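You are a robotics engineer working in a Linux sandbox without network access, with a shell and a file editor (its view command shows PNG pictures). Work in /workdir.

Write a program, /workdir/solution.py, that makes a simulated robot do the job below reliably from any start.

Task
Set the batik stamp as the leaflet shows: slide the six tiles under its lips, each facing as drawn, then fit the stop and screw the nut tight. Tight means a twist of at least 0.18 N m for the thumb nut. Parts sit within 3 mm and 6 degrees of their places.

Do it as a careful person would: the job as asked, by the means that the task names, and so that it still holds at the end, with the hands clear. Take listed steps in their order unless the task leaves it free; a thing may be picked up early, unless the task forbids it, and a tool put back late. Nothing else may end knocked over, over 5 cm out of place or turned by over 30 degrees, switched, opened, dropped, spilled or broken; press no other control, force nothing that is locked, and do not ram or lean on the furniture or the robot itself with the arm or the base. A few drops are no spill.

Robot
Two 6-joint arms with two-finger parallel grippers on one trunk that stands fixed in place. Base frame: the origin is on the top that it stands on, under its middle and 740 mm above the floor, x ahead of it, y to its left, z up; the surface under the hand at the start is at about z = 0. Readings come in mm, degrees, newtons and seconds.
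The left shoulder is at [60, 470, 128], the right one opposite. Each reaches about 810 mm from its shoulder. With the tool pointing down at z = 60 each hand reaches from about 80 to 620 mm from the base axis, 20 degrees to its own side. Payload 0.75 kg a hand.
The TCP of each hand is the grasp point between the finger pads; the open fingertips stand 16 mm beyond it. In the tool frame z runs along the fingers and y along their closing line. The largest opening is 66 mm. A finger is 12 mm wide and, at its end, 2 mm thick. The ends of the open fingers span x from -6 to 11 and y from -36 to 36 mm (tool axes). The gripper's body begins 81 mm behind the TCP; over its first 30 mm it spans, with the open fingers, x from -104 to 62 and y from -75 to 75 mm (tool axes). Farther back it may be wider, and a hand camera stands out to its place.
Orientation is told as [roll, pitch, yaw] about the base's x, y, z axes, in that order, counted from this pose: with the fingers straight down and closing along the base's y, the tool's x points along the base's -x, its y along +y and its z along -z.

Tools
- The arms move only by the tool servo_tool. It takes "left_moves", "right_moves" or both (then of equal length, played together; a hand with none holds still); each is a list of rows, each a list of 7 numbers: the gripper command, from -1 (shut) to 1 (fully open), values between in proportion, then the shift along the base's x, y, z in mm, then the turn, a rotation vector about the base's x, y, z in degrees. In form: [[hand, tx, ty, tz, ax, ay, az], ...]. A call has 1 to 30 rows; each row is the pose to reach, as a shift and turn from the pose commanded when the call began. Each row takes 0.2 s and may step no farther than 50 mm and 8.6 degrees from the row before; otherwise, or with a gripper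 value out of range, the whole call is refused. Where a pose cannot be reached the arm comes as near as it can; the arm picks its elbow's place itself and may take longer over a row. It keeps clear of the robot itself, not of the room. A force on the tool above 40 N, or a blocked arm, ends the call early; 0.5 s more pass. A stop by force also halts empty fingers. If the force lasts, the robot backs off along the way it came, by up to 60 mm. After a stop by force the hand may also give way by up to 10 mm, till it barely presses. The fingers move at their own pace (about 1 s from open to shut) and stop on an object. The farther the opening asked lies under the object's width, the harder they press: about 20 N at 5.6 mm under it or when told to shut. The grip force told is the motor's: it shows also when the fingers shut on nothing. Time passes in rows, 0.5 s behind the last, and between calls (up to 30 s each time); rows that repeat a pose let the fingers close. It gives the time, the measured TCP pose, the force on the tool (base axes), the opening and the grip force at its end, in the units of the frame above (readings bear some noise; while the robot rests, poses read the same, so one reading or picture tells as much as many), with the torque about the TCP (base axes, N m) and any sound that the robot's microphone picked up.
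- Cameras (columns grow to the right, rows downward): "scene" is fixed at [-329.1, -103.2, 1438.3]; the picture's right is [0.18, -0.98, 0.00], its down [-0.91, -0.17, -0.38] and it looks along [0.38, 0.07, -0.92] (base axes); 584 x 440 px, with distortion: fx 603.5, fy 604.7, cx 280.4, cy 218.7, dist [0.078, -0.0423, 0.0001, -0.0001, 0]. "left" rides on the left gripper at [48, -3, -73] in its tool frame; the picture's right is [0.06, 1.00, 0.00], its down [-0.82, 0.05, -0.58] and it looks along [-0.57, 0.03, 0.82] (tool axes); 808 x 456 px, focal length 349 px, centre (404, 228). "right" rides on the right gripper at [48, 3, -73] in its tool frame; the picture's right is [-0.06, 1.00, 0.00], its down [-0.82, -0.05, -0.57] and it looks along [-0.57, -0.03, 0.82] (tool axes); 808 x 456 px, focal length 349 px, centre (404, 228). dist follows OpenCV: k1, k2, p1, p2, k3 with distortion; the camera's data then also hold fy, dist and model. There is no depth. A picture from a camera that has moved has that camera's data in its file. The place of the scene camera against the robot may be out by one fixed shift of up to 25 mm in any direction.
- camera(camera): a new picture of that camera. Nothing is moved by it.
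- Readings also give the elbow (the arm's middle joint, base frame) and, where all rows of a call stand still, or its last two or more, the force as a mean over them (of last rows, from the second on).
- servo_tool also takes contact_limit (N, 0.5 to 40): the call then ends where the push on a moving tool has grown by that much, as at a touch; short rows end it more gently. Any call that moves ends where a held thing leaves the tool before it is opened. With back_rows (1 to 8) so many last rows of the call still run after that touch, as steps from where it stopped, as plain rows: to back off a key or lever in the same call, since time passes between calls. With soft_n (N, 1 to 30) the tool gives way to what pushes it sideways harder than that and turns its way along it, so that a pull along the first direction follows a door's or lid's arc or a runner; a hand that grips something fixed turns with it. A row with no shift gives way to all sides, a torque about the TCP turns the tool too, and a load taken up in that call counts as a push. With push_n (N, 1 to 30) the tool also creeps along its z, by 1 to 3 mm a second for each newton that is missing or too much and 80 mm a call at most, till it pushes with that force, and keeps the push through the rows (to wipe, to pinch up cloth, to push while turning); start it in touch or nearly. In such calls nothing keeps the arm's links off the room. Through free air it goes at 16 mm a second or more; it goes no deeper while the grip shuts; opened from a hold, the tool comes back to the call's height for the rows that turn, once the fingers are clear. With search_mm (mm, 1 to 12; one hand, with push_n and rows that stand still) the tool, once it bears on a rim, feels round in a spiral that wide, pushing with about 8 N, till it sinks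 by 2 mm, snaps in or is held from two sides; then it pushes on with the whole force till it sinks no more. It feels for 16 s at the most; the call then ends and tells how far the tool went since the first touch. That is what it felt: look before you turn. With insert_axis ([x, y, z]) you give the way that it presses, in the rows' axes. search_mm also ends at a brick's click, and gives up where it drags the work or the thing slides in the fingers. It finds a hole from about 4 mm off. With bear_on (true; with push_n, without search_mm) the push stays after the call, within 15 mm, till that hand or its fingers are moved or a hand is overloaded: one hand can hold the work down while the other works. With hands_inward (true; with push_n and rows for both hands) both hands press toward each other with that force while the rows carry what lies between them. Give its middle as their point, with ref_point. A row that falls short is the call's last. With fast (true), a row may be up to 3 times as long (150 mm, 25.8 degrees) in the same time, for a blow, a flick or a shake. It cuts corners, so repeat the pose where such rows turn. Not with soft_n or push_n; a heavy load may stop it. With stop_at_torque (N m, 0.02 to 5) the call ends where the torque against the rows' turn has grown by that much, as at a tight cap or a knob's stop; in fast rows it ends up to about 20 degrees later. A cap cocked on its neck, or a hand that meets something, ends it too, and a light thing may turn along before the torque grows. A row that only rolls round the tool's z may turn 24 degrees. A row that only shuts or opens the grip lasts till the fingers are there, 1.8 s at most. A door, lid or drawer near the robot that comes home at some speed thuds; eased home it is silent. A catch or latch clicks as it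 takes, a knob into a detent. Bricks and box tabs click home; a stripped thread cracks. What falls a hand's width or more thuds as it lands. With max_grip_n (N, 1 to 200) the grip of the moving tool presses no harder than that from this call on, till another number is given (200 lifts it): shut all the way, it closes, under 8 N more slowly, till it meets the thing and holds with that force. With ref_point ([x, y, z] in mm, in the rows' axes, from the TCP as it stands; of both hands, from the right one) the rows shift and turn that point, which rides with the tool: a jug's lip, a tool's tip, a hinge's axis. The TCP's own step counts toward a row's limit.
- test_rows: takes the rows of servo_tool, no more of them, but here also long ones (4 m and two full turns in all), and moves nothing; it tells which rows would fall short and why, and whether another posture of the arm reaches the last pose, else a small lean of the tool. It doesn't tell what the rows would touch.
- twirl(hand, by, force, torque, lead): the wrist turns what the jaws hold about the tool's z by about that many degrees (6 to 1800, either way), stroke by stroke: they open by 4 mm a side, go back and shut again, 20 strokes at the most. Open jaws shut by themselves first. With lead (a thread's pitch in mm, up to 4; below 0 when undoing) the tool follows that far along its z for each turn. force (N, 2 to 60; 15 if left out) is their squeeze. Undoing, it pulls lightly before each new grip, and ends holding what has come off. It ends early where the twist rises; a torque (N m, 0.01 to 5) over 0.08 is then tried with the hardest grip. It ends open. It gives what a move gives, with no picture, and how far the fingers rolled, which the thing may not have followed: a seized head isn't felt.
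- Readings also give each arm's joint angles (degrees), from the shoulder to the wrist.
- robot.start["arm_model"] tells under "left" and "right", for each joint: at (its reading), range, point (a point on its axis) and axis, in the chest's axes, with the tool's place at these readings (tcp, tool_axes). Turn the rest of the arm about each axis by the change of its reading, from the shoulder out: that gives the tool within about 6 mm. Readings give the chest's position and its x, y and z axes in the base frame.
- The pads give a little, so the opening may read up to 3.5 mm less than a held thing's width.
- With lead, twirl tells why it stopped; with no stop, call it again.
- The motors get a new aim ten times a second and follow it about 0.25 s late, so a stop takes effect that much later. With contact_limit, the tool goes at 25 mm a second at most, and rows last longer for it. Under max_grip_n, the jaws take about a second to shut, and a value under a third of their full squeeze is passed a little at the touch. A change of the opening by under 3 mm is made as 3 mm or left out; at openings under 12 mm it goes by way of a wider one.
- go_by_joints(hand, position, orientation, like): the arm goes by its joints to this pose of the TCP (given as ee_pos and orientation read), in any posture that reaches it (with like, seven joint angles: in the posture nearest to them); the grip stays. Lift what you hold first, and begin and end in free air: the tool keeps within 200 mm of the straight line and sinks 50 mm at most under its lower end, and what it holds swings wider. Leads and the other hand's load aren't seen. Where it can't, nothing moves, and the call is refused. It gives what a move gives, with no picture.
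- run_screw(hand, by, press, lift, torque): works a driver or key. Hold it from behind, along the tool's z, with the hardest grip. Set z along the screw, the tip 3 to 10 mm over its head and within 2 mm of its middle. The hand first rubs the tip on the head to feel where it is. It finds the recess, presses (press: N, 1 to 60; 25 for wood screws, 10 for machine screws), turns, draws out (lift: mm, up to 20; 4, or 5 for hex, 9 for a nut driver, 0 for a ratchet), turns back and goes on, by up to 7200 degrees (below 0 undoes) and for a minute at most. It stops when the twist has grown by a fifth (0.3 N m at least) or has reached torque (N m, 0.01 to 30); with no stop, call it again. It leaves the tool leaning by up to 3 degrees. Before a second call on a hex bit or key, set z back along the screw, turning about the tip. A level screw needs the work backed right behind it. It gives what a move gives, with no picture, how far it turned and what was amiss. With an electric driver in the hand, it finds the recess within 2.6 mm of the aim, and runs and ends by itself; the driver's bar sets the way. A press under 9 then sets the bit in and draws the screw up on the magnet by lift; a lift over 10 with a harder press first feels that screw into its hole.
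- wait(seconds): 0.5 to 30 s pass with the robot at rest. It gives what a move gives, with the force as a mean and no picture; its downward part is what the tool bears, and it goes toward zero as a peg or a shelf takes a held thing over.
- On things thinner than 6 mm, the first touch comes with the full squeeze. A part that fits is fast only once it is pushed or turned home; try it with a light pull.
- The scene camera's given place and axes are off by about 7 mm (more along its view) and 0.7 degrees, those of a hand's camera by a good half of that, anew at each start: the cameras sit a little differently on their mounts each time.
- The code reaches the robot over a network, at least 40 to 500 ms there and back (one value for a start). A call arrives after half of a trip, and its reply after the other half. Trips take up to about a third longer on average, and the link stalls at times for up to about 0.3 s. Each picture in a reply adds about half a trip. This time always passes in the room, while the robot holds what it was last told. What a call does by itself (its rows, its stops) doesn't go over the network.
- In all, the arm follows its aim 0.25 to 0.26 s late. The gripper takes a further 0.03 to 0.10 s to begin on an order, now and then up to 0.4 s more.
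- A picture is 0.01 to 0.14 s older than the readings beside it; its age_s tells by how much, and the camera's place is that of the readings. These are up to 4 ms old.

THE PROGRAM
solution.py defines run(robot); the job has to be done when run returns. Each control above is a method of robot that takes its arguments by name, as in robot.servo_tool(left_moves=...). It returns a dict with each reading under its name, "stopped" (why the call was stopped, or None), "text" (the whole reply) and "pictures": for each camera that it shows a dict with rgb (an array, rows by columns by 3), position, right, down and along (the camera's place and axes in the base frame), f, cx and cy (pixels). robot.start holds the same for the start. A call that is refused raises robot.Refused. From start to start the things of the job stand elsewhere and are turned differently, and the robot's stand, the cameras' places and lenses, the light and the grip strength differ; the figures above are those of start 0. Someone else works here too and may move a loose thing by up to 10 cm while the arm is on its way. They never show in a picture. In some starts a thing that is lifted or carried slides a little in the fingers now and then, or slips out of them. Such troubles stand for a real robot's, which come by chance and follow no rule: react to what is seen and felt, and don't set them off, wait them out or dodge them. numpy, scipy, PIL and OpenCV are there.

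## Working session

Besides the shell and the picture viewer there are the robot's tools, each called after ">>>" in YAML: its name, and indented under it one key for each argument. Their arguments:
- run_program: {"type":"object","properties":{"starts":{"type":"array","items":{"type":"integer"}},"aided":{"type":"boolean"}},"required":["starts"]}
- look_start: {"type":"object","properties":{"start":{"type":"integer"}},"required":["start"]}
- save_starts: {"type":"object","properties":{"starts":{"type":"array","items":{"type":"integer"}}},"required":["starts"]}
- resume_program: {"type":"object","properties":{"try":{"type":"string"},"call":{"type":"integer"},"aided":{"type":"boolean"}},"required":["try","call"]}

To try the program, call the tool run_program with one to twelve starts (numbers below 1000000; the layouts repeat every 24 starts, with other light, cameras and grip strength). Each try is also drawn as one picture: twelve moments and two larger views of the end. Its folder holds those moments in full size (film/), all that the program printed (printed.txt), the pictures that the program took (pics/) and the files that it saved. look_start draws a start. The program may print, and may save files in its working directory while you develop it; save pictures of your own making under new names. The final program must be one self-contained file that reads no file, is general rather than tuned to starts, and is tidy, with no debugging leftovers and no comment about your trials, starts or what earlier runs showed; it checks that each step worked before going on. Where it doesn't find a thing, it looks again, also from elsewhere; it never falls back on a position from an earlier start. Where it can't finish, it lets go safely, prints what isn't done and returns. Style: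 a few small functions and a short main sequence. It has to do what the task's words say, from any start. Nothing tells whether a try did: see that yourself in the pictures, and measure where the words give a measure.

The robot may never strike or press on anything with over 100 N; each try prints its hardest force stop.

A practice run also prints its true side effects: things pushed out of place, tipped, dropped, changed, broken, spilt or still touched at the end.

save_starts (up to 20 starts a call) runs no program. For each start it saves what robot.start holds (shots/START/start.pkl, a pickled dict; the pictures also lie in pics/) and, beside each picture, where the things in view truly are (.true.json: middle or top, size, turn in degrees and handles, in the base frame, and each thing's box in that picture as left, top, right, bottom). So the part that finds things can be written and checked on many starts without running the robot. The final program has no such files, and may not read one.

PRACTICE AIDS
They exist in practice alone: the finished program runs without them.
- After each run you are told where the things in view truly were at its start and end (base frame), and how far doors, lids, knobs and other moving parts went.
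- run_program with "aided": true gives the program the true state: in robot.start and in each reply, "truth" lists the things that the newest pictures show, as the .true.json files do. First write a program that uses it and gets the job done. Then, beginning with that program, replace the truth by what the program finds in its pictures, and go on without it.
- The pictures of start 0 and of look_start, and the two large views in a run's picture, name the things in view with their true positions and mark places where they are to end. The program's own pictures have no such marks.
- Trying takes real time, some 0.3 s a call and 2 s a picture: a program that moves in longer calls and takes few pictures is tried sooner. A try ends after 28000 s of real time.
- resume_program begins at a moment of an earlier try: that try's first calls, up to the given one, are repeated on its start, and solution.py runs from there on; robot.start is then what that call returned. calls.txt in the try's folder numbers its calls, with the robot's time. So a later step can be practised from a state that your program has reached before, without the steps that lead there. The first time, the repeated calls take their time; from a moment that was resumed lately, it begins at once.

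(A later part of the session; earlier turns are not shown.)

>>> run_program:
  starts: [132,133,134,135,136,137,138,139,140,141,142,143]

```text
start 132: the program ran to its end; ended at 879 s after 469 calls; force stops 0; side effects: none; picture: runs/033_start132/film.png
truly, at the start (base frame, mm): shoot tile middle [88.0, 323.0, 15.0], turned -2.0 degrees; flower tile middle [157.0, -324.0, 15.0], turned -28.0 degrees; fish tile middle [262.0, 154.0, 15.0], turned -94.0 degrees; fish tile middle [22.0, -230.0, 15.0], turned -83.0 degrees; flower tile middle [25.0, 216.0, 15.0], turned 95.0 degrees; shoot tile middle [277.0, 256.0, 15.0], turned 141.0 degrees; end stop middle [287.0, -436.0, 5.0], turned -175.0 degrees; thumb nut middle [58.0, -170.0, 7.0], turned 40.0 degrees; leaflet middle [348.0, -109.0, 133.0], turned -102.0 degrees; stamp back middle [140.0, 0.0, 49.0], turned -90.0 degrees
truly, at the end (base frame, mm): shoot tile middle [140.0, -48.0, 81.0], turned 90.0 degrees; flower tile middle [140.0, 72.0, 81.0], turned -90.0 degrees; fish tile middle [140.0, 12.0, 81.0], turned 90.0 degrees; fish tile middle [140.0, 42.0, 81.0], turned -90.0 degrees; flower tile middle [140.0, -18.0, 81.0], turned 90.0 degrees; shoot tile middle [140.0, 102.0, 81.0], turned -90.0 degrees; end stop middle [140.0, -93.0, 71.0], turned -90.0 degrees; thumb nut middle [140.0, -105.0, 82.0], turned 49.0 degrees; leaflet middle [348.0, -109.0, 133.0], turned -102.0 degrees

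start 133: the program ran to its end; ended at 930 s after 484 calls; force stops 0; side effects: none; picture: runs/033_start133/film.png
truly, at the start (base frame, mm): shoot tile middle [72.0, 72.0, 15.0], turned -97.0 degrees; flower tile middle [196.0, -406.0, 15.0], turned -163.0 degrees; fish tile middle [179.0, 219.0, 15.0], turned -170.0 degrees; fish tile middle [247.0, -297.0, 15.0], turned 151.0 degrees; flower tile middle [162.0, 84.0, 15.0], turned 79.0 degrees; shoot tile middle [240.0, -59.0, 15.0], turned 6.0 degrees; end stop middle [34.0, -244.0, 5.0], turned 112.0 degrees; thumb nut middle [238.0, -130.0, 7.0], turned 116.0 degrees; leaflet middle [396.0, -84.0, 133.0], turned -91.0 degrees; stamp back middle [140.0, -100.0, 49.0], turned -90.0 degrees
truly, at the end (base frame, mm): shoot tile middle [140.0, -148.0, 81.0], turned 90.0 degrees; flower tile middle [140.0, -118.0, 81.0], turned -90.0 degrees; fish tile middle [140.0, -88.0, 81.0], turned 90.0 degrees; fish tile middle [140.0, -58.0, 81.0], turned -90.0 degrees; flower tile middle [140.0, -28.0, 81.0], turned 90.0 degrees; shoot tile middle [141.0, 2.0, 81.0], turned -90.0 degrees; end stop middle [140.0, -194.0, 71.0], turned -90.0 degrees; thumb nut middle [140.0, -205.0, 82.0], turned 51.0 degrees; stamp back middle [140.0, -100.0, 49.0], turned -90.0 degrees; leaflet middle [396.0, -84.0, 133.0], turned -91.0 degrees
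Trouble in fit_stop: the right arm did not get there (stopped in row 6 (right hand): the held thing left the tool; the commanded pose is now the measured one)

start 134: the program ran to its end; ended at 925 s after 526 calls; force stops 0; side effects: none; picture: runs/033_start134/film.png
truly, at the start (base frame, mm): shoot tile middle [75.0, 233.0, 15.0], turned 14.0 degrees; flower tile middle [191.0, -266.0, 15.0], turned -145.0 degrees; fish tile middle [274.0, 81.0, 15.0], turned -143.0 degrees; fish tile middle [282.0, -32.0, 15.0], turned -157.0 degrees; flower tile middle [144.0, 337.0, 15.0], turned -142.0 degrees; shoot tile middle [56.0, 80.0, 15.0], turned 103.0 degrees; end stop middle [84.0, -223.0, 5.0], turned 79.0 degrees; thumb nut middle [153.0, -168.0, 7.0], turned 58.0 degrees
truly, at the end (base frame, mm): shoot tile middle [140.0, -48.0, 81.0], turned 90.0 degrees; flower tile middle [140.0, 72.0, 81.0], turned -90.0 degrees; fish tile middle [140.0, 12.0, 81.0], turned 90.0 degrees; fish tile middle [140.0, 42.0, 81.0], turned -90.0 degrees; flower tile middle [140.0, -18.0, 81.0], turned -90.0 degrees; shoot tile middle [140.0, 102.0, 81.0], turned -90.0 degrees; end stop middle [140.0, -92.0, 71.0], turned -90.0 degrees; thumb nut middle [140.0, -105.0, 82.0], turned 46.0 degrees

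start 135: the program ran to its end; ended at 926 s after 544 calls; force stops 0; side effects: none; picture: runs/033_start135/film.png
truly, at the start (base frame, mm): shoot tile middle [247.0, 56.0, 15.0], turned 30.0 degrees; flower tile middle [167.0, -165.0, 15.0], turned -86.0 degrees; fish tile middle [197.0, 310.0, 15.0], turned -56.0 degrees; fish tile middle [13.0, -290.0, 15.0], turned 116.0 degrees; flower tile middle [116.0, 331.0, 15.0], turned -123.0 degrees; shoot tile middle [188.0, 243.0, 15.0], turned 114.0 degrees; end stop middle [55.0, -180.0, 5.0], turned -73.0 degrees; thumb nut middle [178.0, -271.0, 7.0], turned 58.0 degrees
truly, at the end (base frame, mm): shoot tile middle [140.0, 102.0, 81.0], turned -90.0 degrees; flower tile middle [140.0, 72.0, 81.0], turned -90.0 degrees; fish tile middle [140.0, 12.0, 81.0], turned 90.0 degrees; fish tile middle [140.0, 42.0, 81.0], turned -90.0 degrees; flower tile middle [140.0, -18.0, 81.0], turned 90.0 degrees; shoot tile middle [140.0, -48.0, 81.0], turned 90.0 degrees; end stop middle [140.0, -93.0, 71.0], turned -90.0 degrees; thumb nut middle [140.0, -105.0, 82.0], turned 82.0 degrees

start 136: the program ran to its end; ended at 989 s after 471 calls; force stops 0; side effects: none; picture: runs/033_start136/film.png
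truly, at the start (base frame, mm): shoot tile middle [91.0, 134.0, 15.0], turned 108.0 degrees; flower tile middle [96.0, -282.0, 15.0], turned -66.0 degrees; fish tile middle [163.0, 303.0, 15.0], turned 165.0 degrees; fish tile middle [223.0, -168.0, 15.0], turned 166.0 degrees; flower tile middle [217.0, 212.0, 15.0], turned -128.0 degrees; shoot tile middle [221.0, -6.0, 15.0], turned -29.0 degrees; end stop middle [272.0, -250.0, 5.0], turned -96.0 degrees; thumb nut middle [-47.0, -138.0, 7.0], turned 24.0 degrees; leaflet middle [421.0, -26.0, 133.0], turned -87.0 degrees; stamp back middle [140.0, -100.0, 49.0], turned -90.0 degrees
truly, at the end (base frame, mm): shoot tile middle [140.0, -148.0, 81.0], turned 90.0 degrees; flower tile middle [139.0, -28.0, 81.0], turned -90.0 degrees; fish tile middle [139.0, -88.0, 81.0], turned 90.0 degrees; fish tile middle [139.0, -58.0, 81.0], turned -90.0 degrees; flower tile middle [140.0, -118.0, 81.0], turned -90.0 degrees; shoot tile middle [139.0, 2.0, 81.0], turned -90.0 degrees; end stop middle [139.0, -194.0, 71.0], turned -90.0 degrees; thumb nut middle [140.0, -205.0, 82.0], turned -42.0 degrees; stamp back middle [140.0, -100.0, 49.0], turned -90.0 degrees

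start 137: the program ran to its end; ended at 951 s after 480 calls; force stops 0; side effects: none; picture: runs/033_start137/film.png
truly, at the start (base frame, mm): shoot tile middle [159.0, 173.0, 15.0], turned 169.0 degrees; flower tile middle [48.0, -95.0, 15.0], turned -21.0 degrees; fish tile middle [218.0, 48.0, 15.0], turned -78.0 degrees; fish tile middle [171.0, -313.0, 15.0], turned 127.0 degrees; flower tile middle [155.0, 320.0, 15.0], turned -94.0 degrees; shoot tile middle [-19.0, 235.0, 15.0], turned -134.0 degrees; end stop middle [17.0, -193.0, 5.0], turned 173.0 degrees; thumb nut middle [148.0, -214.0, 7.0], turned -173.0 degrees; leaflet middle [426.0, 110.0, 133.0], turned -97.0 degrees
truly, at the end (base frame, mm): shoot tile middle [140.0, 102.0, 81.0], turned -90.0 degrees; flower tile middle [140.0, 72.0, 81.0], turned 90.0 degrees; fish tile middle [140.0, 12.0, 81.0], turned 90.0 degrees; fish tile middle [140.0, 42.0, 81.0], turned -90.0 degrees; flower tile middle [140.0, -18.0, 81.0], turned -90.0 degrees; shoot tile middle [140.0, -48.0, 81.0], turned 90.0 degrees; end stop middle [140.0, -92.0, 71.0], turned -90.0 degrees; thumb nut middle [140.0, -105.0, 82.0], turned -163.0 degrees; leaflet middle [426.0, 110.0, 133.0], turned -97.0 degrees

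start 138: the program ran to its end; ended at 788 s after 459 calls; force stops 0; side effects: none; picture: runs/033_start138/film.png
truly, at the start (base frame, mm): shoot tile middle [37.0, 223.0, 15.0], turned 122.0 degrees; flower tile middle [126.0, -85.0, 15.0], turned 8.0 degrees; fish tile middle [40.0, 140.0, 15.0], turned 65.0 degrees; fish tile middle [161.0, -177.0, 15.0], turned -113.0 degrees; flower tile middle [263.0, 31.0, 15.0], turned 9.0 degrees; shoot tile middle [165.0, 347.0, 15.0], turned -165.0 degrees; end stop middle [78.0, -216.0, 5.0], turned 136.0 degrees; thumb nut middle [-7.0, -191.0, 7.0], turned -5.0 degrees; leaflet middle [441.0, 116.0, 133.0], turned -85.0 degrees; stamp back middle [140.0, 100.0, 49.0], turned -90.0 degrees
truly, at the end (base frame, mm): shoot tile middle [139.0, 202.0, 81.0], turned -90.0 degrees; flower tile middle [139.0, 172.0, 81.0], turned 90.0 degrees; fish tile middle [140.0, 112.0, 81.0], turned 90.0 degrees; fish tile middle [140.0, 142.0, 81.0], turned -90.0 degrees; flower tile middle [140.0, 82.0, 81.0], turned 90.0 degrees; shoot tile middle [140.0, 52.0, 81.0], turned 90.0 degrees; end stop middle [140.0, 7.0, 71.0], turned -89.0 degrees; thumb nut middle [140.0, -5.0, 82.0], turned -39.0 degrees; stamp back middle [140.0, 100.0, 49.0], turned -90.0 degrees

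start 139: the program ran to its end; ended at 879 s after 487 calls; force stops 0; side effects: none; picture: runs/033_start139/film.png
truly, at the start (base frame, mm): shoot tile middle [110.0, 207.0, 15.0], turned -69.0 degrees; flower tile middle [19.0, -95.0, 15.0], turned 125.0 degrees; fish tile middle [39.0, 190.0, 15.0], turned 112.0 degrees; fish tile middle [77.0, -317.0, 15.0], turned -76.0 degrees; flower tile middle [221.0, 377.0, 15.0], turned -22.0 degrees; shoot tile middle [242.0, 80.0, 15.0], turned -91.0 degrees; end stop middle [105.0, -197.0, 5.0], turned -26.0 degrees; thumb nut middle [201.0, -309.0, 7.0], turned -99.0 degrees
truly, at the end (base frame, mm): shoot tile middle [140.0, -48.0, 81.0], turned 90.0 degrees; flower tile middle [140.0, 72.0, 81.0], turned -90.0 degrees; fish tile middle [140.0, 12.0, 81.0], turned 90.0 degrees; fish tile middle [140.0, 42.0, 81.0], turned -90.0 degrees; flower tile middle [140.0, -18.0, 81.0], turned -90.0 degrees; shoot tile middle [140.0, 102.0, 81.0], turned -90.0 degrees; end stop middle [141.0, -93.0, 71.0], turned -90.0 degrees; thumb nut middle [140.0, -105.0, 82.0], turned -69.0 degrees
Trouble in set_tile: the right arm did not get there (stopped in row 7 (right hand): the held thing left the tool; the commanded pose is now the measured one)

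start 140: the program ran to its end; ended at 1084 s after 596 calls; force stops 0; side effects: none; picture: runs/033_start140/film.png
truly, at the start (base frame, mm): shoot tile middle [211.0, 168.0, 15.0], turned 132.0 degrees; flower tile middle [199.0, -303.0, 15.0], turned -110.0 degrees; fish tile middle [-3.0, 313.0, 15.0], turned -10.0 degrees; fish tile middle [269.0, -70.0, 15.0], turned -166.0 degrees; flower tile middle [99.0, 209.0, 15.0], turned -156.0 degrees; shoot tile middle [80.0, 327.0, 15.0], turned -110.0 degrees; end stop middle [248.0, -187.0, 5.0], turned -129.0 degrees; thumb nut middle [11.0, -237.0, 7.0], turned -3.0 degrees; leaflet middle [443.0, 29.0, 133.0], turned -87.0 degrees
truly, at the end (base frame, mm): shoot tile middle [140.0, 102.0, 81.0], turned -90.0 degrees; flower tile middle [140.0, 72.0, 81.0], turned -90.0 degrees; fish tile middle [140.0, 12.0, 81.0], turned 90.0 degrees; fish tile middle [140.0, 42.0, 81.0], turned -90.0 degrees; flower tile middle [140.0, -18.0, 81.0], turned -90.0 degrees; shoot tile middle [140.0, -48.0, 81.0], turned 90.0 degrees; end stop middle [141.0, -94.0, 71.0], turned -90.0 degrees; thumb nut middle [140.0, -105.0, 82.0], turned -34.0 degrees
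Trouble in set_tile: the left arm did not get there (stopped in row 12 (left hand): the held thing left the tool; the commanded pose is now the measured one)
Trouble in set_tile: the left arm did not get there (stopped in row 6 (left hand): the held thing left the tool; the commanded pose is now the measured one)

start 141: the program ran to its end; ended at 871 s after 470 calls; force stops 0; side effects: none; picture: runs/033_start141/film.png
truly, at the start (base frame, mm): shoot tile middle [220.0, 190.0, 15.0], turned 156.0 degrees; flower tile middle [346.0, -198.0, 15.0], turned -115.0 degrees; fish tile middle [44.0, 223.0, 15.0], turned 63.0 degrees; fish tile middle [119.0, -314.0, 15.0], turned -130.0 degrees; flower tile middle [118.0, 173.0, 15.0], turned 18.0 degrees; shoot tile middle [34.0, 135.0, 15.0], turned 14.0 degrees; end stop middle [125.0, -197.0, 5.0], turned -139.0 degrees; thumb nut middle [239.0, -4.0, 7.0], turned 48.0 degrees; leaflet middle [419.0, 82.0, 133.0], turned -98.0 degrees
truly, at the end (base frame, mm): shoot tile middle [140.0, -48.0, 81.0], turned 90.0 degrees; flower tile middle [140.0, 72.0, 81.0], turned 90.0 degrees; fish tile middle [140.0, 12.0, 81.0], turned 90.0 degrees; fish tile middle [140.0, 42.0, 81.0], turned -90.0 degrees; flower tile middle [140.0, -18.0, 81.0], turned -90.0 degrees; shoot tile middle [140.0, 102.0, 81.0], turned -90.0 degrees; end stop middle [140.0, -92.0, 71.0], turned -90.0 degrees; thumb nut middle [140.0, -105.0, 82.0], turned 82.0 degrees

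start 142: the program ran to its end; ended at 856 s after 466 calls; force stops 0; side effects: none; picture: runs/033_start142/film.png
truly, at the start (base frame, mm): shoot tile middle [238.0, 18.0, 15.0], turned -42.0 degrees; flower tile middle [164.0, -301.0, 15.0], turned -76.0 degrees; fish tile middle [160.0, 286.0, 15.0], turned 37.0 degrees; fish tile middle [2.0, -284.0, 15.0], turned 31.0 degrees; flower tile middle [259.0, 192.0, 15.0], turned 143.0 degrees; shoot tile middle [267.0, 276.0, 15.0], turned -72.0 degrees; end stop middle [221.0, -117.0, 5.0], turned 122.0 degrees; thumb nut middle [35.0, -185.0, 7.0], turned 40.0 degrees; stamp back middle [140.0, 0.0, 49.0], turned -90.0 degrees; leaflet middle [401.0, -98.0, 133.0], turned -93.0 degrees
truly, at the end (base frame, mm): shoot tile middle [140.0, 102.0, 81.0], turned -90.0 degrees; flower tile middle [140.0, 72.0, 81.0], turned -90.0 degrees; fish tile middle [140.0, 12.0, 81.0], turned 90.0 degrees; fish tile middle [140.0, 42.0, 81.0], turned -90.0 degrees; flower tile middle [140.0, -18.0, 81.0], turned 90.0 degrees; shoot tile middle [140.0, -48.0, 81.0], turned 90.0 degrees; end stop middle [141.0, -93.0, 71.0], turned -90.0 degrees; thumb nut middle [140.0, -105.0, 82.0], turned 23.0 degrees; leaflet middle [401.0, -98.0, 133.0], turned -93.0 degrees

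start 143: the program ran to its end; ended at 910 s after 474 calls; force stops 0; side effects: none; picture: runs/033_start143/film.png
truly, at the start (base frame, mm): shoot tile middle [222.0, -72.0, 15.0], turned -124.0 degrees; flower tile middle [254.0, -212.0, 15.0], turned 172.0 degrees; fish tile middle [-7.0, 264.0, 15.0], turned 77.0 degrees; fish tile middle [46.0, -198.0, 15.0], turned -122.0 degrees; flower tile middle [231.0, 14.0, 15.0], turned 147.0 degrees; shoot tile middle [208.0, 114.0, 15.0], turned 79.0 degrees; end stop middle [62.0, -318.0, 5.0], turned 43.0 degrees; thumb nut middle [230.0, -343.0, 7.0], turned -18.0 degrees; leaflet middle [444.0, -108.0, 133.0], turned -73.0 degrees; stamp back middle [140.0, -100.0, 49.0], turned -90.0 degrees
truly, at the end (base frame, mm): shoot tile middle [139.0, 2.0, 81.0], turned -90.0 degrees; flower tile middle [139.0, -118.0, 81.0], turned -90.0 degrees; fish tile middle [139.0, -88.0, 81.0], turned 90.0 degrees; fish tile middle [139.0, -58.0, 81.0], turned -90.0 degrees; flower tile middle [139.0, -28.0, 81.0], turned 90.0 degrees; shoot tile middle [139.0, -148.0, 81.0], turned 90.0 degrees; end stop middle [140.0, -193.0, 71.0], turned -90.0 degrees; thumb nut middle [140.0, -205.0, 82.0], turned 21.0 degrees; stamp back middle [140.0, -100.0, 49.0], turned -90.0 degrees
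```

```bash
cd /workdir; md5sum solution.py; wc -l solution.py; ls runs | tail -15
```

```text
c8946c90c3173a7360616f816a680dfc  solution.py
1493 solution.py
032_start86
032_start88
032_start98
033_start132
033_start133
033_start134
033_start135
033_start136
033_start137
033_start138
033_start139
033_start140
033_start141
033_start142
033_start143
```

View /workdir/runs/033_start140/film.png

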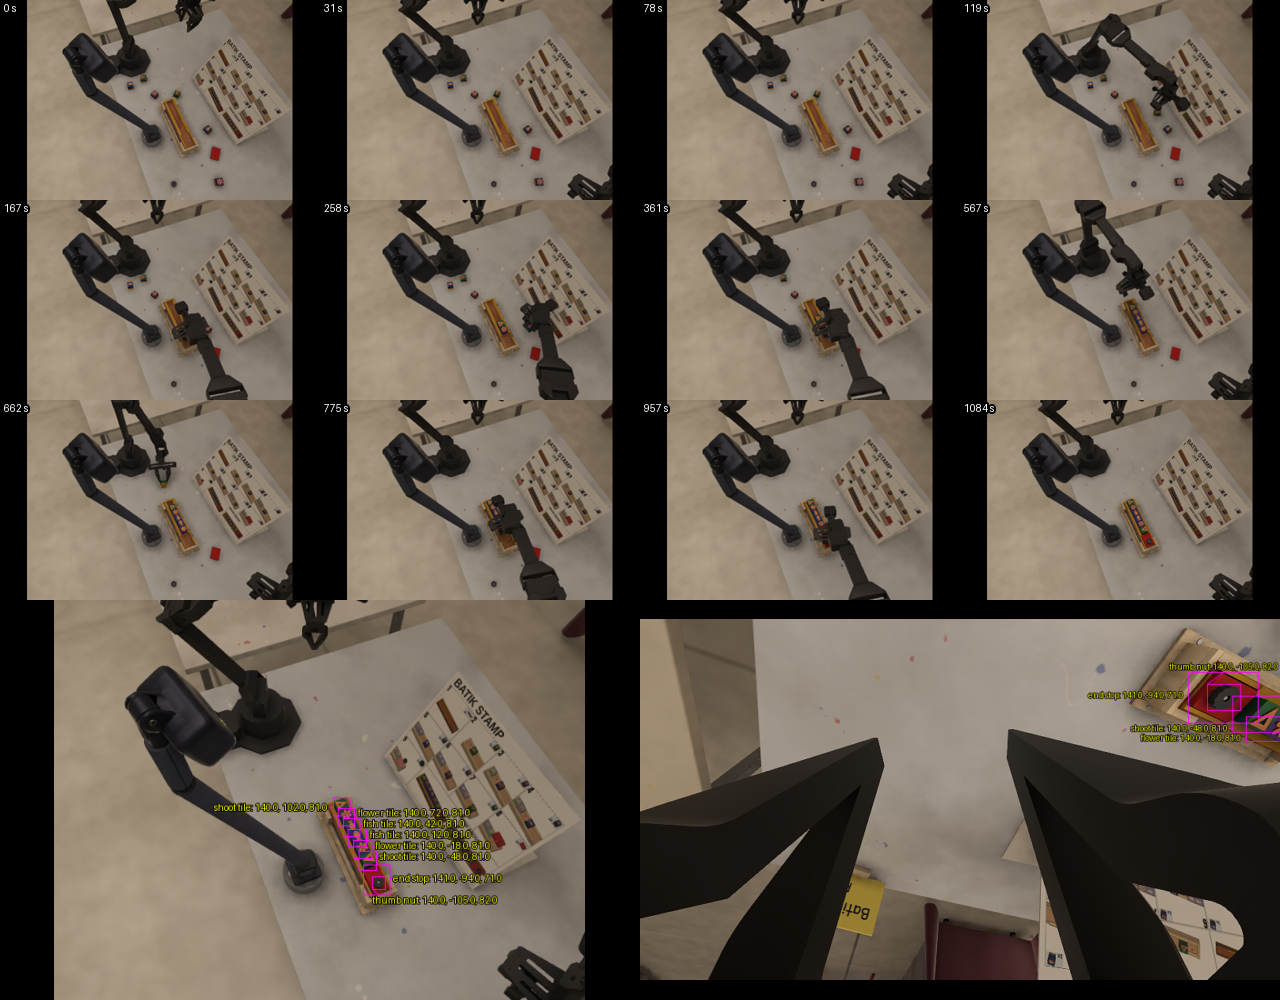

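>>> run_program:
  starts: [144,145,146,147,148,149,150,151,152,153,154,155]

```text
start 144: the program ran to its end; ended at 869 s after 514 calls; force stops 0; side effects: none; picture: runs/034_start144/film.png
truly, at the start (base frame, mm): shoot tile middle [65.0, 247.0, 15.0], turned -8.0 degrees; flower tile middle [240.0, 226.0, 15.0], turned -4.0 degrees; fish tile middle [290.0, 484.0, 15.0], turned 5.0 degrees; fish tile middle [128.0, -95.0, 15.0], turned 3.0 degrees; flower tile middle [203.0, 298.0, 15.0], turned 169.0 degrees; shoot tile middle [107.0, 317.0, 15.0], turned -168.0 degrees; end stop middle [359.0, -185.0, 5.0], turned -108.0 degrees; thumb nut middle [274.0, 50.0, 7.0], turned -84.0 degrees; leaflet middle [423.0, 192.0, 133.0], turned -84.0 degrees; stamp back middle [140.0, 100.0, 49.0], turned -90.0 degrees
truly, at the end (base frame, mm): shoot tile middle [140.0, 52.0, 81.0], turned 90.0 degrees; flower tile middle [140.0, 172.0, 81.0], turned -90.0 degrees; fish tile middle [140.0, 112.0, 81.0], turned 90.0 degrees; fish tile middle [140.0, 142.0, 81.0], turned -90.0 degrees; flower tile middle [140.0, 82.0, 81.0], turned 90.0 degrees; shoot tile middle [140.0, 202.0, 81.0], turned -90.0 degrees; end stop middle [140.0, 8.0, 71.0], turned -90.0 degrees; thumb nut middle [140.0, -5.0, 82.0], turned -69.0 degrees; leaflet middle [423.0, 192.0, 133.0], turned -84.0 degrees; stamp back middle [140.0, 100.0, 49.0], turned -90.0 degrees

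start 145: the program ran to its end; ended at 1157 s after 554 calls; force stops 0; side effects: none; picture: runs/034_start145/film.png
truly, at the start (base frame, mm): shoot tile middle [235.0, -65.0, 15.0], turned -3.0 degrees; flower tile middle [44.0, -175.0, 15.0], turned 35.0 degrees; fish tile middle [205.0, 114.0, 15.0], turned 74.0 degrees; fish tile middle [240.0, -172.0, 15.0], turned -93.0 degrees; flower tile middle [183.0, 264.0, 15.0], turned -146.0 degrees; shoot tile middle [339.0, 185.0, 15.0], turned -48.0 degrees; end stop middle [354.0, -401.0, 5.0], turned -134.0 degrees; thumb nut middle [259.0, -338.0, 7.0], turned 62.0 degrees; leaflet middle [400.0, -100.0, 133.0], turned -92.0 degrees; stamp back middle [140.0, -100.0, 49.0], turned -90.0 degrees
truly, at the end (base frame, mm): shoot tile middle [140.0, 2.0, 81.0], turned -90.0 degrees; flower tile middle [140.0, -28.0, 81.0], turned 90.0 degrees; fish tile middle [140.0, -88.0, 81.0], turned 90.0 degrees; fish tile middle [140.0, -58.0, 81.0], turned -90.0 degrees; flower tile middle [140.0, -118.0, 81.0], turned -90.0 degrees; shoot tile middle [140.0, -148.0, 81.0], turned 90.0 degrees; end stop middle [140.0, -192.0, 71.0], turned -90.0 degrees; thumb nut middle [140.0, -205.0, 82.0], turned 170.0 degrees; stamp back middle [140.0, -100.0, 49.0], turned -90.0 degrees; leaflet middle [400.0, -100.0, 133.0], turned -92.0 degrees
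Trouble in set_tile: the right arm did not get there (stopped in row 6 (right hand): the held thing left the tool; the commanded pose is now the measured one)
Trouble in fit_stop: the stamp was not seen from close by

start 146: the program ran to its end; ended at 934 s after 528 calls; force stops 0; side effects: none; picture: runs/034_start146/film.png
truly, at the start (base frame, mm): shoot tile middle [479.0, -56.0, 15.0], turned -144.0 degrees; flower tile middle [477.0, 297.0, 15.0], turned 166.0 degrees; fish tile middle [356.0, -127.0, 15.0], turned -156.0 degrees; fish tile middle [202.0, 369.0, 15.0], turned 108.0 degrees; flower tile middle [550.0, -190.0, 15.0], turned -121.0 degrees; shoot tile middle [516.0, -121.0, 15.0], turned -128.0 degrees; end stop middle [477.0, 175.0, 5.0], turned -20.0 degrees; thumb nut middle [352.0, 457.0, 7.0], turned 87.0 degrees; stamp back middle [360.0, 100.0, 49.0], turned 90.0 degrees; leaflet middle [174.0, 6.0, 133.0], turned 86.0 degrees
truly, at the end (base frame, mm): shoot tile middle [360.0, -1.0, 81.0], turned 90.0 degrees; flower tile middle [360.0, 29.0, 81.0], turned 90.0 degrees; fish tile middle [360.0, 89.0, 81.0], turned -90.0 degrees; fish tile middle [360.0, 59.0, 81.0], turned 90.0 degrees; flower tile middle [360.0, 119.0, 81.0], turned -90.0 degrees; shoot tile middle [360.0, 149.0, 81.0], turned -90.0 degrees; end stop middle [359.0, 194.0, 71.0], turned 90.0 degrees; thumb nut middle [360.0, 206.0, 82.0], turned -7.0 degrees

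start 147: the program ran to its end; ended at 880 s after 512 calls; force stops 0; side effects: none; picture: runs/034_start147/film.png
truly, at the start (base frame, mm): shoot tile middle [225.0, 336.0, 15.0], turned 15.0 degrees; flower tile middle [279.0, -211.0, 15.0], turned 9.0 degrees; fish tile middle [53.0, 162.0, 15.0], turned 156.0 degrees; fish tile middle [104.0, -112.0, 15.0], turned 42.0 degrees; flower tile middle [98.0, 270.0, 15.0], turned 20.0 degrees; shoot tile middle [221.0, 209.0, 15.0], turned 169.0 degrees; end stop middle [257.0, 39.0, 5.0], turned -62.0 degrees; thumb nut middle [188.0, -98.0, 7.0], turned -30.0 degrees; leaflet middle [421.0, 112.0, 133.0], turned -94.0 degrees; stamp back middle [140.0, 100.0, 49.0], turned -90.0 degrees
truly, at the end (base frame, mm): shoot tile middle [139.0, 52.0, 81.0], turned 90.0 degrees; flower tile middle [139.0, 172.0, 81.0], turned 90.0 degrees; fish tile middle [139.0, 112.0, 81.0], turned 90.0 degrees; fish tile middle [139.0, 142.0, 81.0], turned -90.0 degrees; flower tile middle [139.0, 82.0, 81.0], turned 90.0 degrees; shoot tile middle [139.0, 202.0, 81.0], turned -90.0 degrees; end stop middle [140.0, 7.0, 71.0], turned -90.0 degrees; thumb nut middle [140.0, -5.0, 82.0], turned -11.0 degrees; stamp back middle [140.0, 100.0, 49.0], turned -90.0 degrees; leaflet middle [421.0, 112.0, 133.0], turned -94.0 degrees

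start 148: the program ran to its end; ended at 982 s after 584 calls; force stops 0; side effects: none; picture: runs/034_start148/film.png
truly, at the start (base frame, mm): shoot tile middle [260.0, -259.0, 15.0], turned -124.0 degrees; flower tile middle [262.0, 193.0, 15.0], turned -84.0 degrees; fish tile middle [288.0, -402.0, 15.0], turned 28.0 degrees; fish tile middle [-2.0, 268.0, 15.0], turned 51.0 degrees; flower tile middle [121.0, -227.0, 15.0], turned -66.0 degrees; shoot tile middle [-19.0, -163.0, 15.0], turned -1.0 degrees; end stop middle [9.0, 139.0, 5.0], turned -30.0 degrees; thumb nut middle [201.0, 340.0, 7.0], turned -146.0 degrees
truly, at the end (base frame, mm): shoot tile middle [110.0, -2.0, 81.0], turned -90.0 degrees; flower tile middle [110.0, -122.0, 81.0], turned -90.0 degrees; fish tile middle [110.0, -62.0, 81.0], turned -90.0 degrees; fish tile middle [110.0, -92.0, 81.0], turned 90.0 degrees; flower tile middle [110.0, -32.0, 81.0], turned -90.0 degrees; shoot tile middle [110.0, -152.0, 81.0], turned 90.0 degrees; end stop middle [110.0, 42.0, 71.0], turned 90.0 degrees; thumb nut middle [110.0, 55.0, 82.0], turned 173.0 degrees
Trouble in set_tile: the right arm did not get there (stopped in row 7 (right hand): the held thing left the tool; the commanded pose is now the measured one)

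start 149: the program ran to its end; ended at 848 s after 490 calls; force stops 0; side effects: none; picture: runs/034_start149/film.png
truly, at the start (base frame, mm): shoot tile middle [133.0, 163.0, 15.0], turned 64.0 degrees; flower tile middle [10.0, -146.0, 15.0], turned -166.0 degrees; fish tile middle [287.0, -103.0, 15.0], turned -51.0 degrees; fish tile middle [285.0, -230.0, 15.0], turned 160.0 degrees; flower tile middle [96.0, 103.0, 15.0], turned 60.0 degrees; shoot tile middle [-34.0, 152.0, 15.0], turned 157.0 degrees; end stop middle [32.0, -320.0, 5.0], turned 68.0 degrees; thumb nut middle [68.0, -160.0, 7.0], turned 23.0 degrees; leaflet middle [444.0, -149.0, 133.0], turned -85.0 degrees; stamp back middle [140.0, -100.0, 49.0], turned -90.0 degrees
truly, at the end (base frame, mm): shoot tile middle [141.0, -148.0, 81.0], turned 90.0 degrees; flower tile middle [141.0, -28.0, 81.0], turned -90.0 degrees; fish tile middle [141.0, -88.0, 81.0], turned 90.0 degrees; fish tile middle [141.0, -58.0, 81.0], turned -90.0 degrees; flower tile middle [140.0, -118.0, 81.0], turned 90.0 degrees; shoot tile middle [140.0, 2.0, 81.0], turned -90.0 degrees; end stop middle [141.0, -193.0, 71.0], turned -90.0 degrees; thumb nut middle [140.0, -205.0, 82.0], turned 110.0 degrees; stamp back middle [140.0, -100.0, 49.0], turned -90.0 degrees; leaflet middle [444.0, -149.0, 133.0], turned -85.0 degrees

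start 150: the program ran to its end; ended at 864 s after 491 calls; force stops 0; side effects: none; picture: runs/034_start150/film.png
truly, at the start (base frame, mm): shoot tile middle [213.0, -3.0, 15.0], turned -35.0 degrees; flower tile middle [192.0, -403.0, 15.0], turned 66.0 degrees; fish tile middle [109.0, 119.0, 15.0], turned -104.0 degrees; fish tile middle [108.0, -307.0, 15.0], turned 44.0 degrees; flower tile middle [193.0, 143.0, 15.0], turned -109.0 degrees; shoot tile middle [230.0, 223.0, 15.0], turned 7.0 degrees; end stop middle [23.0, -317.0, 5.0], turned 159.0 degrees; thumb nut middle [80.0, -215.0, 7.0], turned -55.0 degrees; leaflet middle [426.0, -133.0, 133.0], turned -91.0 degrees; stamp back middle [140.0, -50.0, 49.0], turned -90.0 degrees
truly, at the end (base frame, mm): shoot tile middle [139.0, -98.0, 81.0], turned 90.0 degrees; flower tile middle [140.0, 22.0, 81.0], turned 90.0 degrees; fish tile middle [140.0, -38.0, 81.0], turned 90.0 degrees; fish tile middle [140.0, -8.0, 81.0], turned -90.0 degrees; flower tile middle [139.0, -68.0, 81.0], turned -90.0 degrees; shoot tile middle [140.0, 52.0, 81.0], turned -90.0 degrees; end stop middle [140.0, -142.0, 71.0], turned -90.0 degrees; thumb nut middle [140.0, -155.0, 82.0], turned -38.0 degrees; leaflet middle [426.0, -133.0, 133.0], turned -91.0 degrees
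Trouble in set_tile: the shoot tile can't be grasped

start 151: the program ran to its end; ended at 906 s after 519 calls; force stops 0; side effects: none; picture: runs/034_start151/film.png
truly, at the start (base frame, mm): shoot tile middle [244.0, 337.0, 15.0], turned 104.0 degrees; flower tile middle [265.0, -231.0, 15.0], turned -159.0 degrees; fish tile middle [216.0, 77.0, 15.0], turned 156.0 degrees; fish tile middle [49.0, -180.0, 15.0], turned -72.0 degrees; flower tile middle [18.0, 241.0, 15.0], turned 126.0 degrees; shoot tile middle [-19.0, 178.0, 15.0], turned 154.0 degrees; end stop middle [156.0, -350.0, 5.0], turned 148.0 degrees; thumb nut middle [131.0, -190.0, 7.0], turned 88.0 degrees; leaflet middle [427.0, 56.0, 133.0], turned -87.0 degrees
truly, at the end (base frame, mm): shoot tile middle [140.0, -48.0, 81.0], turned 90.0 degrees; flower tile middle [140.0, 72.0, 81.0], turned -90.0 degrees; fish tile middle [140.0, 12.0, 81.0], turned 90.0 degrees; fish tile middle [140.0, 42.0, 81.0], turned -90.0 degrees; flower tile middle [140.0, -18.0, 81.0], turned 90.0 degrees; shoot tile middle [140.0, 102.0, 81.0], turned -90.0 degrees; end stop middle [140.0, -94.0, 71.0], turned -89.0 degrees; thumb nut middle [140.0, -105.0, 82.0], turned 78.0 degrees
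Trouble in set_tile: the left arm did not get there (stopped in row 7 (left hand): the held thing left the tool; the commanded pose is now the measured one)
Trouble in fit_stop: the right arm did not get there (stopped in row 6 (right hand): the held thing left the tool; the commanded pose is now the measured one)

start 152: the program ran to its end; ended at 816 s after 460 calls; force stops 0; side effects: none; picture: runs/034_start152/film.png
truly, at the start (base frame, mm): shoot tile middle [274.0, 132.0, 15.0], turned -89.0 degrees; flower tile middle [22.0, -306.0, 15.0], turned -167.0 degrees; fish tile middle [11.0, 235.0, 15.0], turned -58.0 degrees; fish tile middle [150.0, -115.0, 15.0], turned -118.0 degrees; flower tile middle [109.0, 297.0, 15.0], turned 74.0 degrees; shoot tile middle [192.0, 271.0, 15.0], turned -76.0 degrees; end stop middle [141.0, -225.0, 5.0], turned -125.0 degrees; thumb nut middle [240.0, -80.0, 7.0], turned -133.0 degrees; leaflet middle [446.0, 104.0, 133.0], turned -82.0 degrees; stamp back middle [140.0, 100.0, 49.0], turned -90.0 degrees
truly, at the end (base frame, mm): shoot tile middle [140.0, 202.0, 81.0], turned -90.0 degrees; flower tile middle [140.0, 172.0, 81.0], turned -90.0 degrees; fish tile middle [140.0, 112.0, 81.0], turned 90.0 degrees; fish tile middle [140.0, 142.0, 81.0], turned -90.0 degrees; flower tile middle [140.0, 82.0, 81.0], turned 90.0 degrees; shoot tile middle [141.0, 52.0, 81.0], turned 90.0 degrees; end stop middle [140.0, 7.0, 71.0], turned -89.0 degrees; thumb nut middle [140.0, -5.0, 82.0], turned -131.0 degrees; stamp back middle [140.0, 100.0, 49.0], turned -90.0 degrees

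start 153: the program ran to its end; ended at 826 s after 480 calls; force stops 0; side effects: none; picture: runs/034_start153/film.png
truly, at the start (base frame, mm): shoot tile middle [99.0, 271.0, 15.0], turned 29.0 degrees; flower tile middle [220.0, -143.0, 15.0], turned -104.0 degrees; fish tile middle [99.0, 144.0, 15.0], turned -156.0 degrees; fish tile middle [248.0, -300.0, 15.0], turned -44.0 degrees; flower tile middle [259.0, 47.0, 15.0], turned -68.0 degrees; shoot tile middle [30.0, 174.0, 15.0], turned -142.0 degrees; end stop middle [233.0, -69.0, 5.0], turned -84.0 degrees; thumb nut middle [86.0, -294.0, 7.0], turned -20.0 degrees; leaflet middle [419.0, -54.0, 133.0], turned -95.0 degrees; stamp back middle [140.0, -100.0, 49.0], turned -90.0 degrees
truly, at the end (base frame, mm): shoot tile middle [140.0, -149.0, 81.0], turned 90.0 degrees; flower tile middle [140.0, -29.0, 81.0], turned -91.0 degrees; fish tile middle [140.0, -89.0, 81.0], turned 90.0 degrees; fish tile middle [140.0, -59.0, 81.0], turned -90.0 degrees; flower tile middle [140.0, -119.0, 81.0], turned -90.0 degrees; shoot tile middle [140.0, 1.0, 81.0], turned -90.0 degrees; end stop middle [140.0, -194.0, 71.0], turned -90.0 degrees; thumb nut middle [140.0, -205.0, 82.0], turned -10.0 degrees; stamp back middle [140.0, -100.0, 49.0], turned -90.0 degrees

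start 154: the program ran to its end; ended at 895 s after 487 calls; force stops 0; side effects: none; picture: runs/034_start154/film.png
truly, at the start (base frame, mm): shoot tile middle [151.0, 212.0, 15.0], turned -138.0 degrees; flower tile middle [218.0, -257.0, 15.0], turned 116.0 degrees; fish tile middle [217.0, -9.0, 15.0], turned 63.0 degrees; fish tile middle [233.0, -180.0, 15.0], turned 8.0 degrees; flower tile middle [138.0, 303.0, 15.0], turned 1.0 degrees; shoot tile middle [223.0, 118.0, 15.0], turned -85.0 degrees; end stop middle [410.0, -379.0, 5.0], turned -175.0 degrees; leaflet middle [441.0, -79.0, 133.0], turned -81.0 degrees; stamp back middle [140.0, -100.0, 49.0], turned -90.0 degrees
truly, at the end (base frame, mm): shoot tile middle [140.0, -148.0, 81.0], turned 90.0 degrees; flower tile middle [140.0, -28.0, 81.0], turned 90.0 degrees; fish tile middle [140.0, -88.0, 81.0], turned 90.0 degrees; fish tile middle [140.0, -58.0, 81.0], turned -90.0 degrees; flower tile middle [140.0, -118.0, 81.0], turned 90.0 degrees; shoot tile middle [140.0, 2.0, 81.0], turned -90.0 degrees; end stop middle [140.0, -193.0, 71.0], turned -90.0 degrees; thumb nut middle [140.0, -205.0, 82.0], turned -40.0 degrees; stamp back middle [140.0, -100.0, 49.0], turned -90.0 degrees

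start 155: the program ran to its end; ended at 662 s after 425 calls; force stops 0; side effects: cap tile4 is still touched; picture: runs/034_start155/film.png
truly, at the start (base frame, mm): shoot tile middle [224.0, -74.0, 15.0], turned 108.0 degrees; flower tile middle [200.0, -327.0, 15.0], turned -64.0 degrees; fish tile middle [178.0, 324.0, 15.0], turned -13.0 degrees; fish tile middle [195.0, -249.0, 15.0], turned 4.0 degrees; flower tile middle [130.0, 172.0, 15.0], turned 58.0 degrees; shoot tile middle [254.0, 142.0, 15.0], turned 4.0 degrees; end stop middle [276.0, -225.0, 5.0], turned 95.0 degrees; thumb nut middle [-7.0, -315.0, 7.0], turned 24.0 degrees; leaflet middle [413.0, 24.0, 133.0], turned -91.0 degrees; stamp back middle [140.0, 0.0, 49.0], turned -90.0 degrees
truly, at the end (base frame, mm): shoot tile middle [140.0, 52.0, 81.0], turned -90.0 degrees; flower tile middle [140.0, 21.0, 81.0], turned -91.0 degrees; fish tile middle [140.0, -40.0, 81.0], turned 90.0 degrees; fish tile middle [140.0, -9.0, 81.0], turned -90.0 degrees; flower tile middle [190.0, 409.0, 311.0], turned 156.0 degrees; shoot tile middle [254.0, 142.0, 15.0], turned 4.0 degrees; end stop middle [276.0, -225.0, 5.0], turned 95.0 degrees; thumb nut middle [-7.0, -315.0, 7.0], turned 24.0 degrees
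Trouble in set_tile: the left arm did not get there (stopped in row 7 (left hand): the held thing left the tool; the commanded pose is now the measured one)
Trouble in set_tile: the stamp was not seen from close by
Trouble in set_tile: the stamp was not seen from close by
Trouble in set_tile: the stamp was not seen from close by
Trouble in set_tile: the stamp was not seen from close by
Trouble in set_tile: the left arm can't reach a pose
Trouble in set_tile: the left arm can't reach a pose
Trouble in set_tile: the left arm can't reach a pose
Trouble in recover: the left arm can't reach a pose
Trouble in recover: the left arm can't reach a pose
Trouble in recover: the left arm can't reach a pose
Trouble in recover: the left arm can't reach a pose
Trouble in recover: the left arm can't reach a pose
Trouble in recover: the left arm can't reach a pose
Trouble in recover: the left arm can't reach a pose
Trouble in recover: the left arm can't reach a pose
Not done: tile 5 (flower tile), tile 6 (shoot tile), the stop, the nut
```

View /workdir/runs/034_start155/film.png

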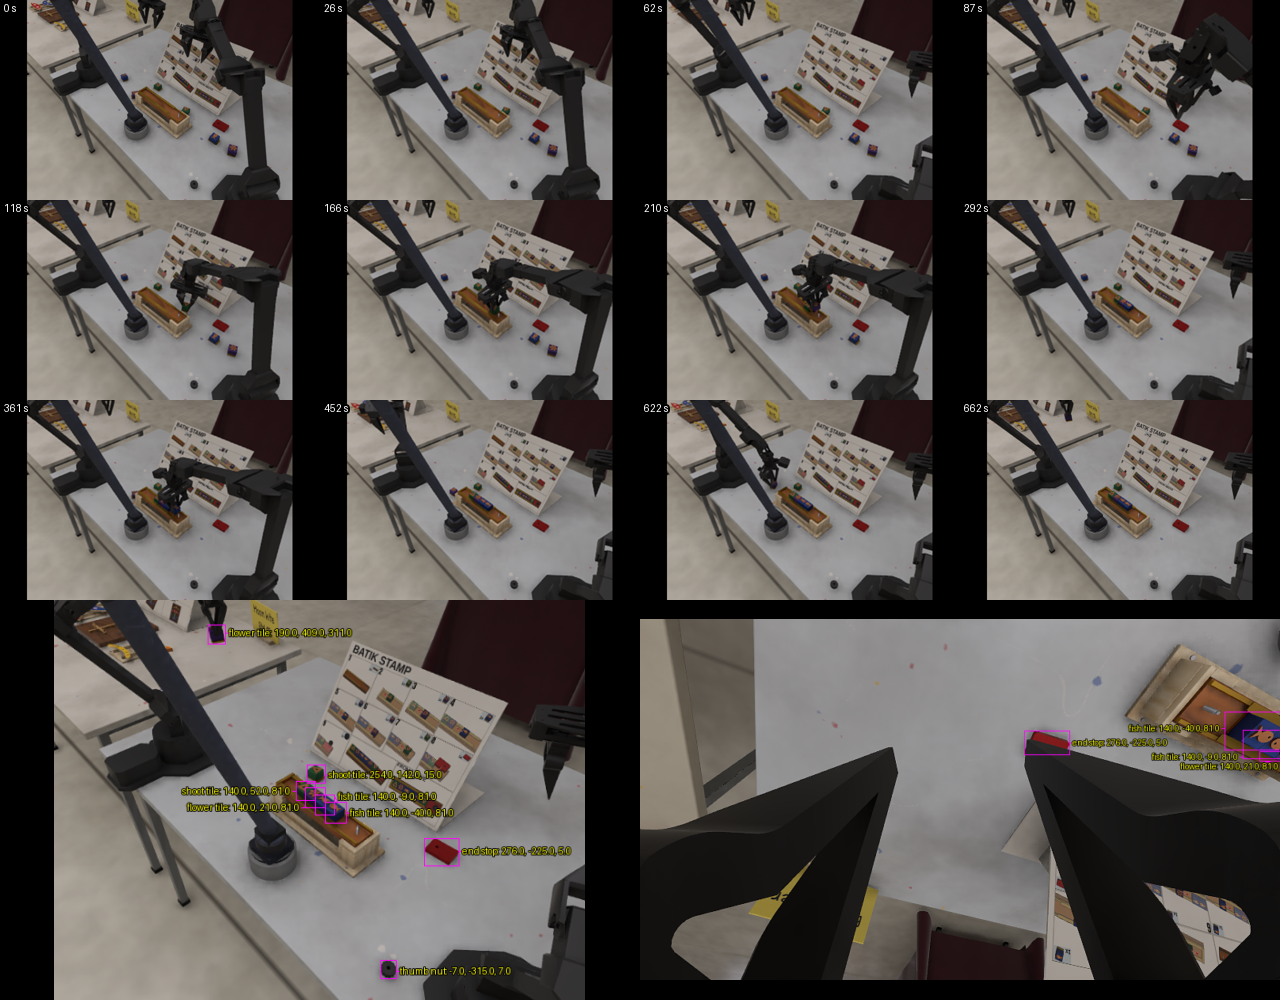

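```bash
cd /workdir; ls runs/034_start155 runs/034_start155/pics | head -30; ls runs/034_start155/pics | wc -l; cat runs/034_start155/printed.txt; tail -130 runs/034_start155/calls.txt | cut -c1-260
```

```text
runs/034_start155:
calls.txt
film
film.png
pics
printed.txt
solution.py

runs/034_start155/pics:
000_left.json
000_left.png
000_right.json
000_right.png
000_scene.json
000_scene.png
005_left.json
005_left.png
008_left.json
008_left.png
012_left.json
012_left.png
015_left.json
015_left.png
019_left.json
019_left.png
027_right.json
027_right.png
028_scene.json
028_scene.png
032_right.json
188
Trouble in set_tile: the left arm did not get there (stopped in row 7 (left hand): the held thing left the tool; the commanded pose is now the measured one)
Trouble in set_tile: the stamp was not seen from close by
Trouble in set_tile: the stamp was not seen from close by
Trouble in set_tile: the stamp was not seen from close by
Trouble in set_tile: the stamp was not seen from close by
Trouble in set_tile: the left arm can't reach a pose
Trouble in set_tile: the left arm can't reach a pose
Trouble in set_tile: the left arm can't reach a pose
Trouble in recover: the left arm can't reach a pose
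Trouble in recover: the left arm can't reach a pose
Trouble in recover: the left arm can't reach a pose
Trouble in recover: the left arm can't reach a pose
Trouble in recover: the left arm can't reach a pose
Trouble in recover: the left arm can't reach a pose
Trouble in recover: the left arm can't reach a pose
Trouble in recover: the left arm can't reach a pose
Not done: tile 5 (flower tile), tile 6 (shoot tile), the stop, the nut
296 463.9 s wait
297 464.0 s camera
298 466.4 s servo_tool
299 467.5 s wait
300 467.5 s camera
301 470.0 s servo_tool
302 471.0 s wait
303 471.1 s camera
304 473.5 s servo_tool
305 474.6 s wait
306 474.7 s camera
307 478.9 s servo_tool
308 482.9 s servo_tool
309 484.0 s wait
310 484.0 s camera
311 489.5 s servo_tool
312 490.5 s wait
313 490.6 s camera
314 492.3 s servo_tool
315 494.3 s servo_tool
316 495.9 s servo_tool
317 496.9 s servo_tool
318 498.9 s servo_tool
319 504.7 s servo_tool
320 505.8 s wait
321 505.8 s camera
322 506.8 s servo_tool
323 508.9 s servo_tool
324 514.3 s servo_tool
325 515.8 s servo_tool
326 517.6 s servo_tool
327 518.4 s servo_tool
328 519.8 s servo_tool
329 522.0 s servo_tool
330 522.7 s servo_tool
331 524.8 s servo_tool
332 525.8 s wait
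333 525.9 s camera
334 528.0 s servo_tool
335 529.1 s wait
336 529.1 s camera
337 530.9 s servo_tool
338 532.8 s servo_tool
339 534.4 s servo_tool
340 535.4 s servo_tool
341 537.4 s servo_tool
342 542.4 s servo_tool
343 543.5 s wait
344 543.5 s camera
345 545.3 s servo_tool
346 546.4 s wait
347 546.4 s camera
348 548.5 s servo_tool
349 549.6 s wait
350 549.6 s camera
351 551.4 s servo_tool
352 553.1 s servo_tool
353 554.7 s servo_tool
354 556.2 s servo_tool
355 557.8 s servo_tool
356 558.9 s wait
357 559.0 s camera
358 561.2 s servo_tool
359 562.3 s wait
360 562.3 s camera
361 563.3 s servo_tool
362 565.3 s servo_tool
363 570.9 s servo_tool
364 572.7 s servo_tool
365 574.3 s servo_tool
366 576.1 s servo_tool
367 576.8 s servo_tool
368 577.8 s servo_tool
369 579.8 s servo_tool
370 580.6 s servo_tool
371 582.6 s servo_tool
372 583.7 s wait
373 583.8 s camera
374 585.9 s servo_tool
375 586.9 s wait
376 587.0 s camera
377 588.7 s servo_tool
378 590.7 s servo_tool
379 591.7 s servo_tool
380 593.6 s servo_tool
381 599.2 s servo_tool
382 600.3 s wait
383 600.4 s camera
384 602.2 s servo_tool
385 603.2 s wait
386 603.3 s camera
387 605.4 s servo_tool
388 606.4 s wait
389 606.5 s camera
390 607.5 s servo_tool
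391 609.7 s servo_tool
392 615.3 s servo_tool
393 617.1 s servo_tool
394 618.7 s servo_tool
395 620.5 s servo_tool
396 621.3 s servo_tool
397 622.2 s servo_tool
398 624.2 s servo_tool
399 625.0 s servo_tool
400 626.9 s servo_tool
401 628.0 s wait
402 628.0 s camera
403 630.5 s servo_tool
404 631.6 s wait
405 631.6 s camera
406 633.4 s servo_tool
407 635.4 s servo_tool
408 636.5 s servo_tool
409 638.5 s servo_tool
410 644.4 s servo_tool
411 645.5 s wait
412 645.6 s camera
413 646.5 s servo_tool
414 647.3 s servo_tool
415 648.1 s servo_tool
416 648.9 s servo_tool
417 649.7 s servo_tool
418 650.4 s servo_tool
419 651.2 s servo_tool
420 652.0 s servo_tool
421 652.8 s servo_tool
422 653.6 s servo_tool
423 654.4 s servo_tool
424 660.1 s servo_tool
425 662.1 s servo_tool
```

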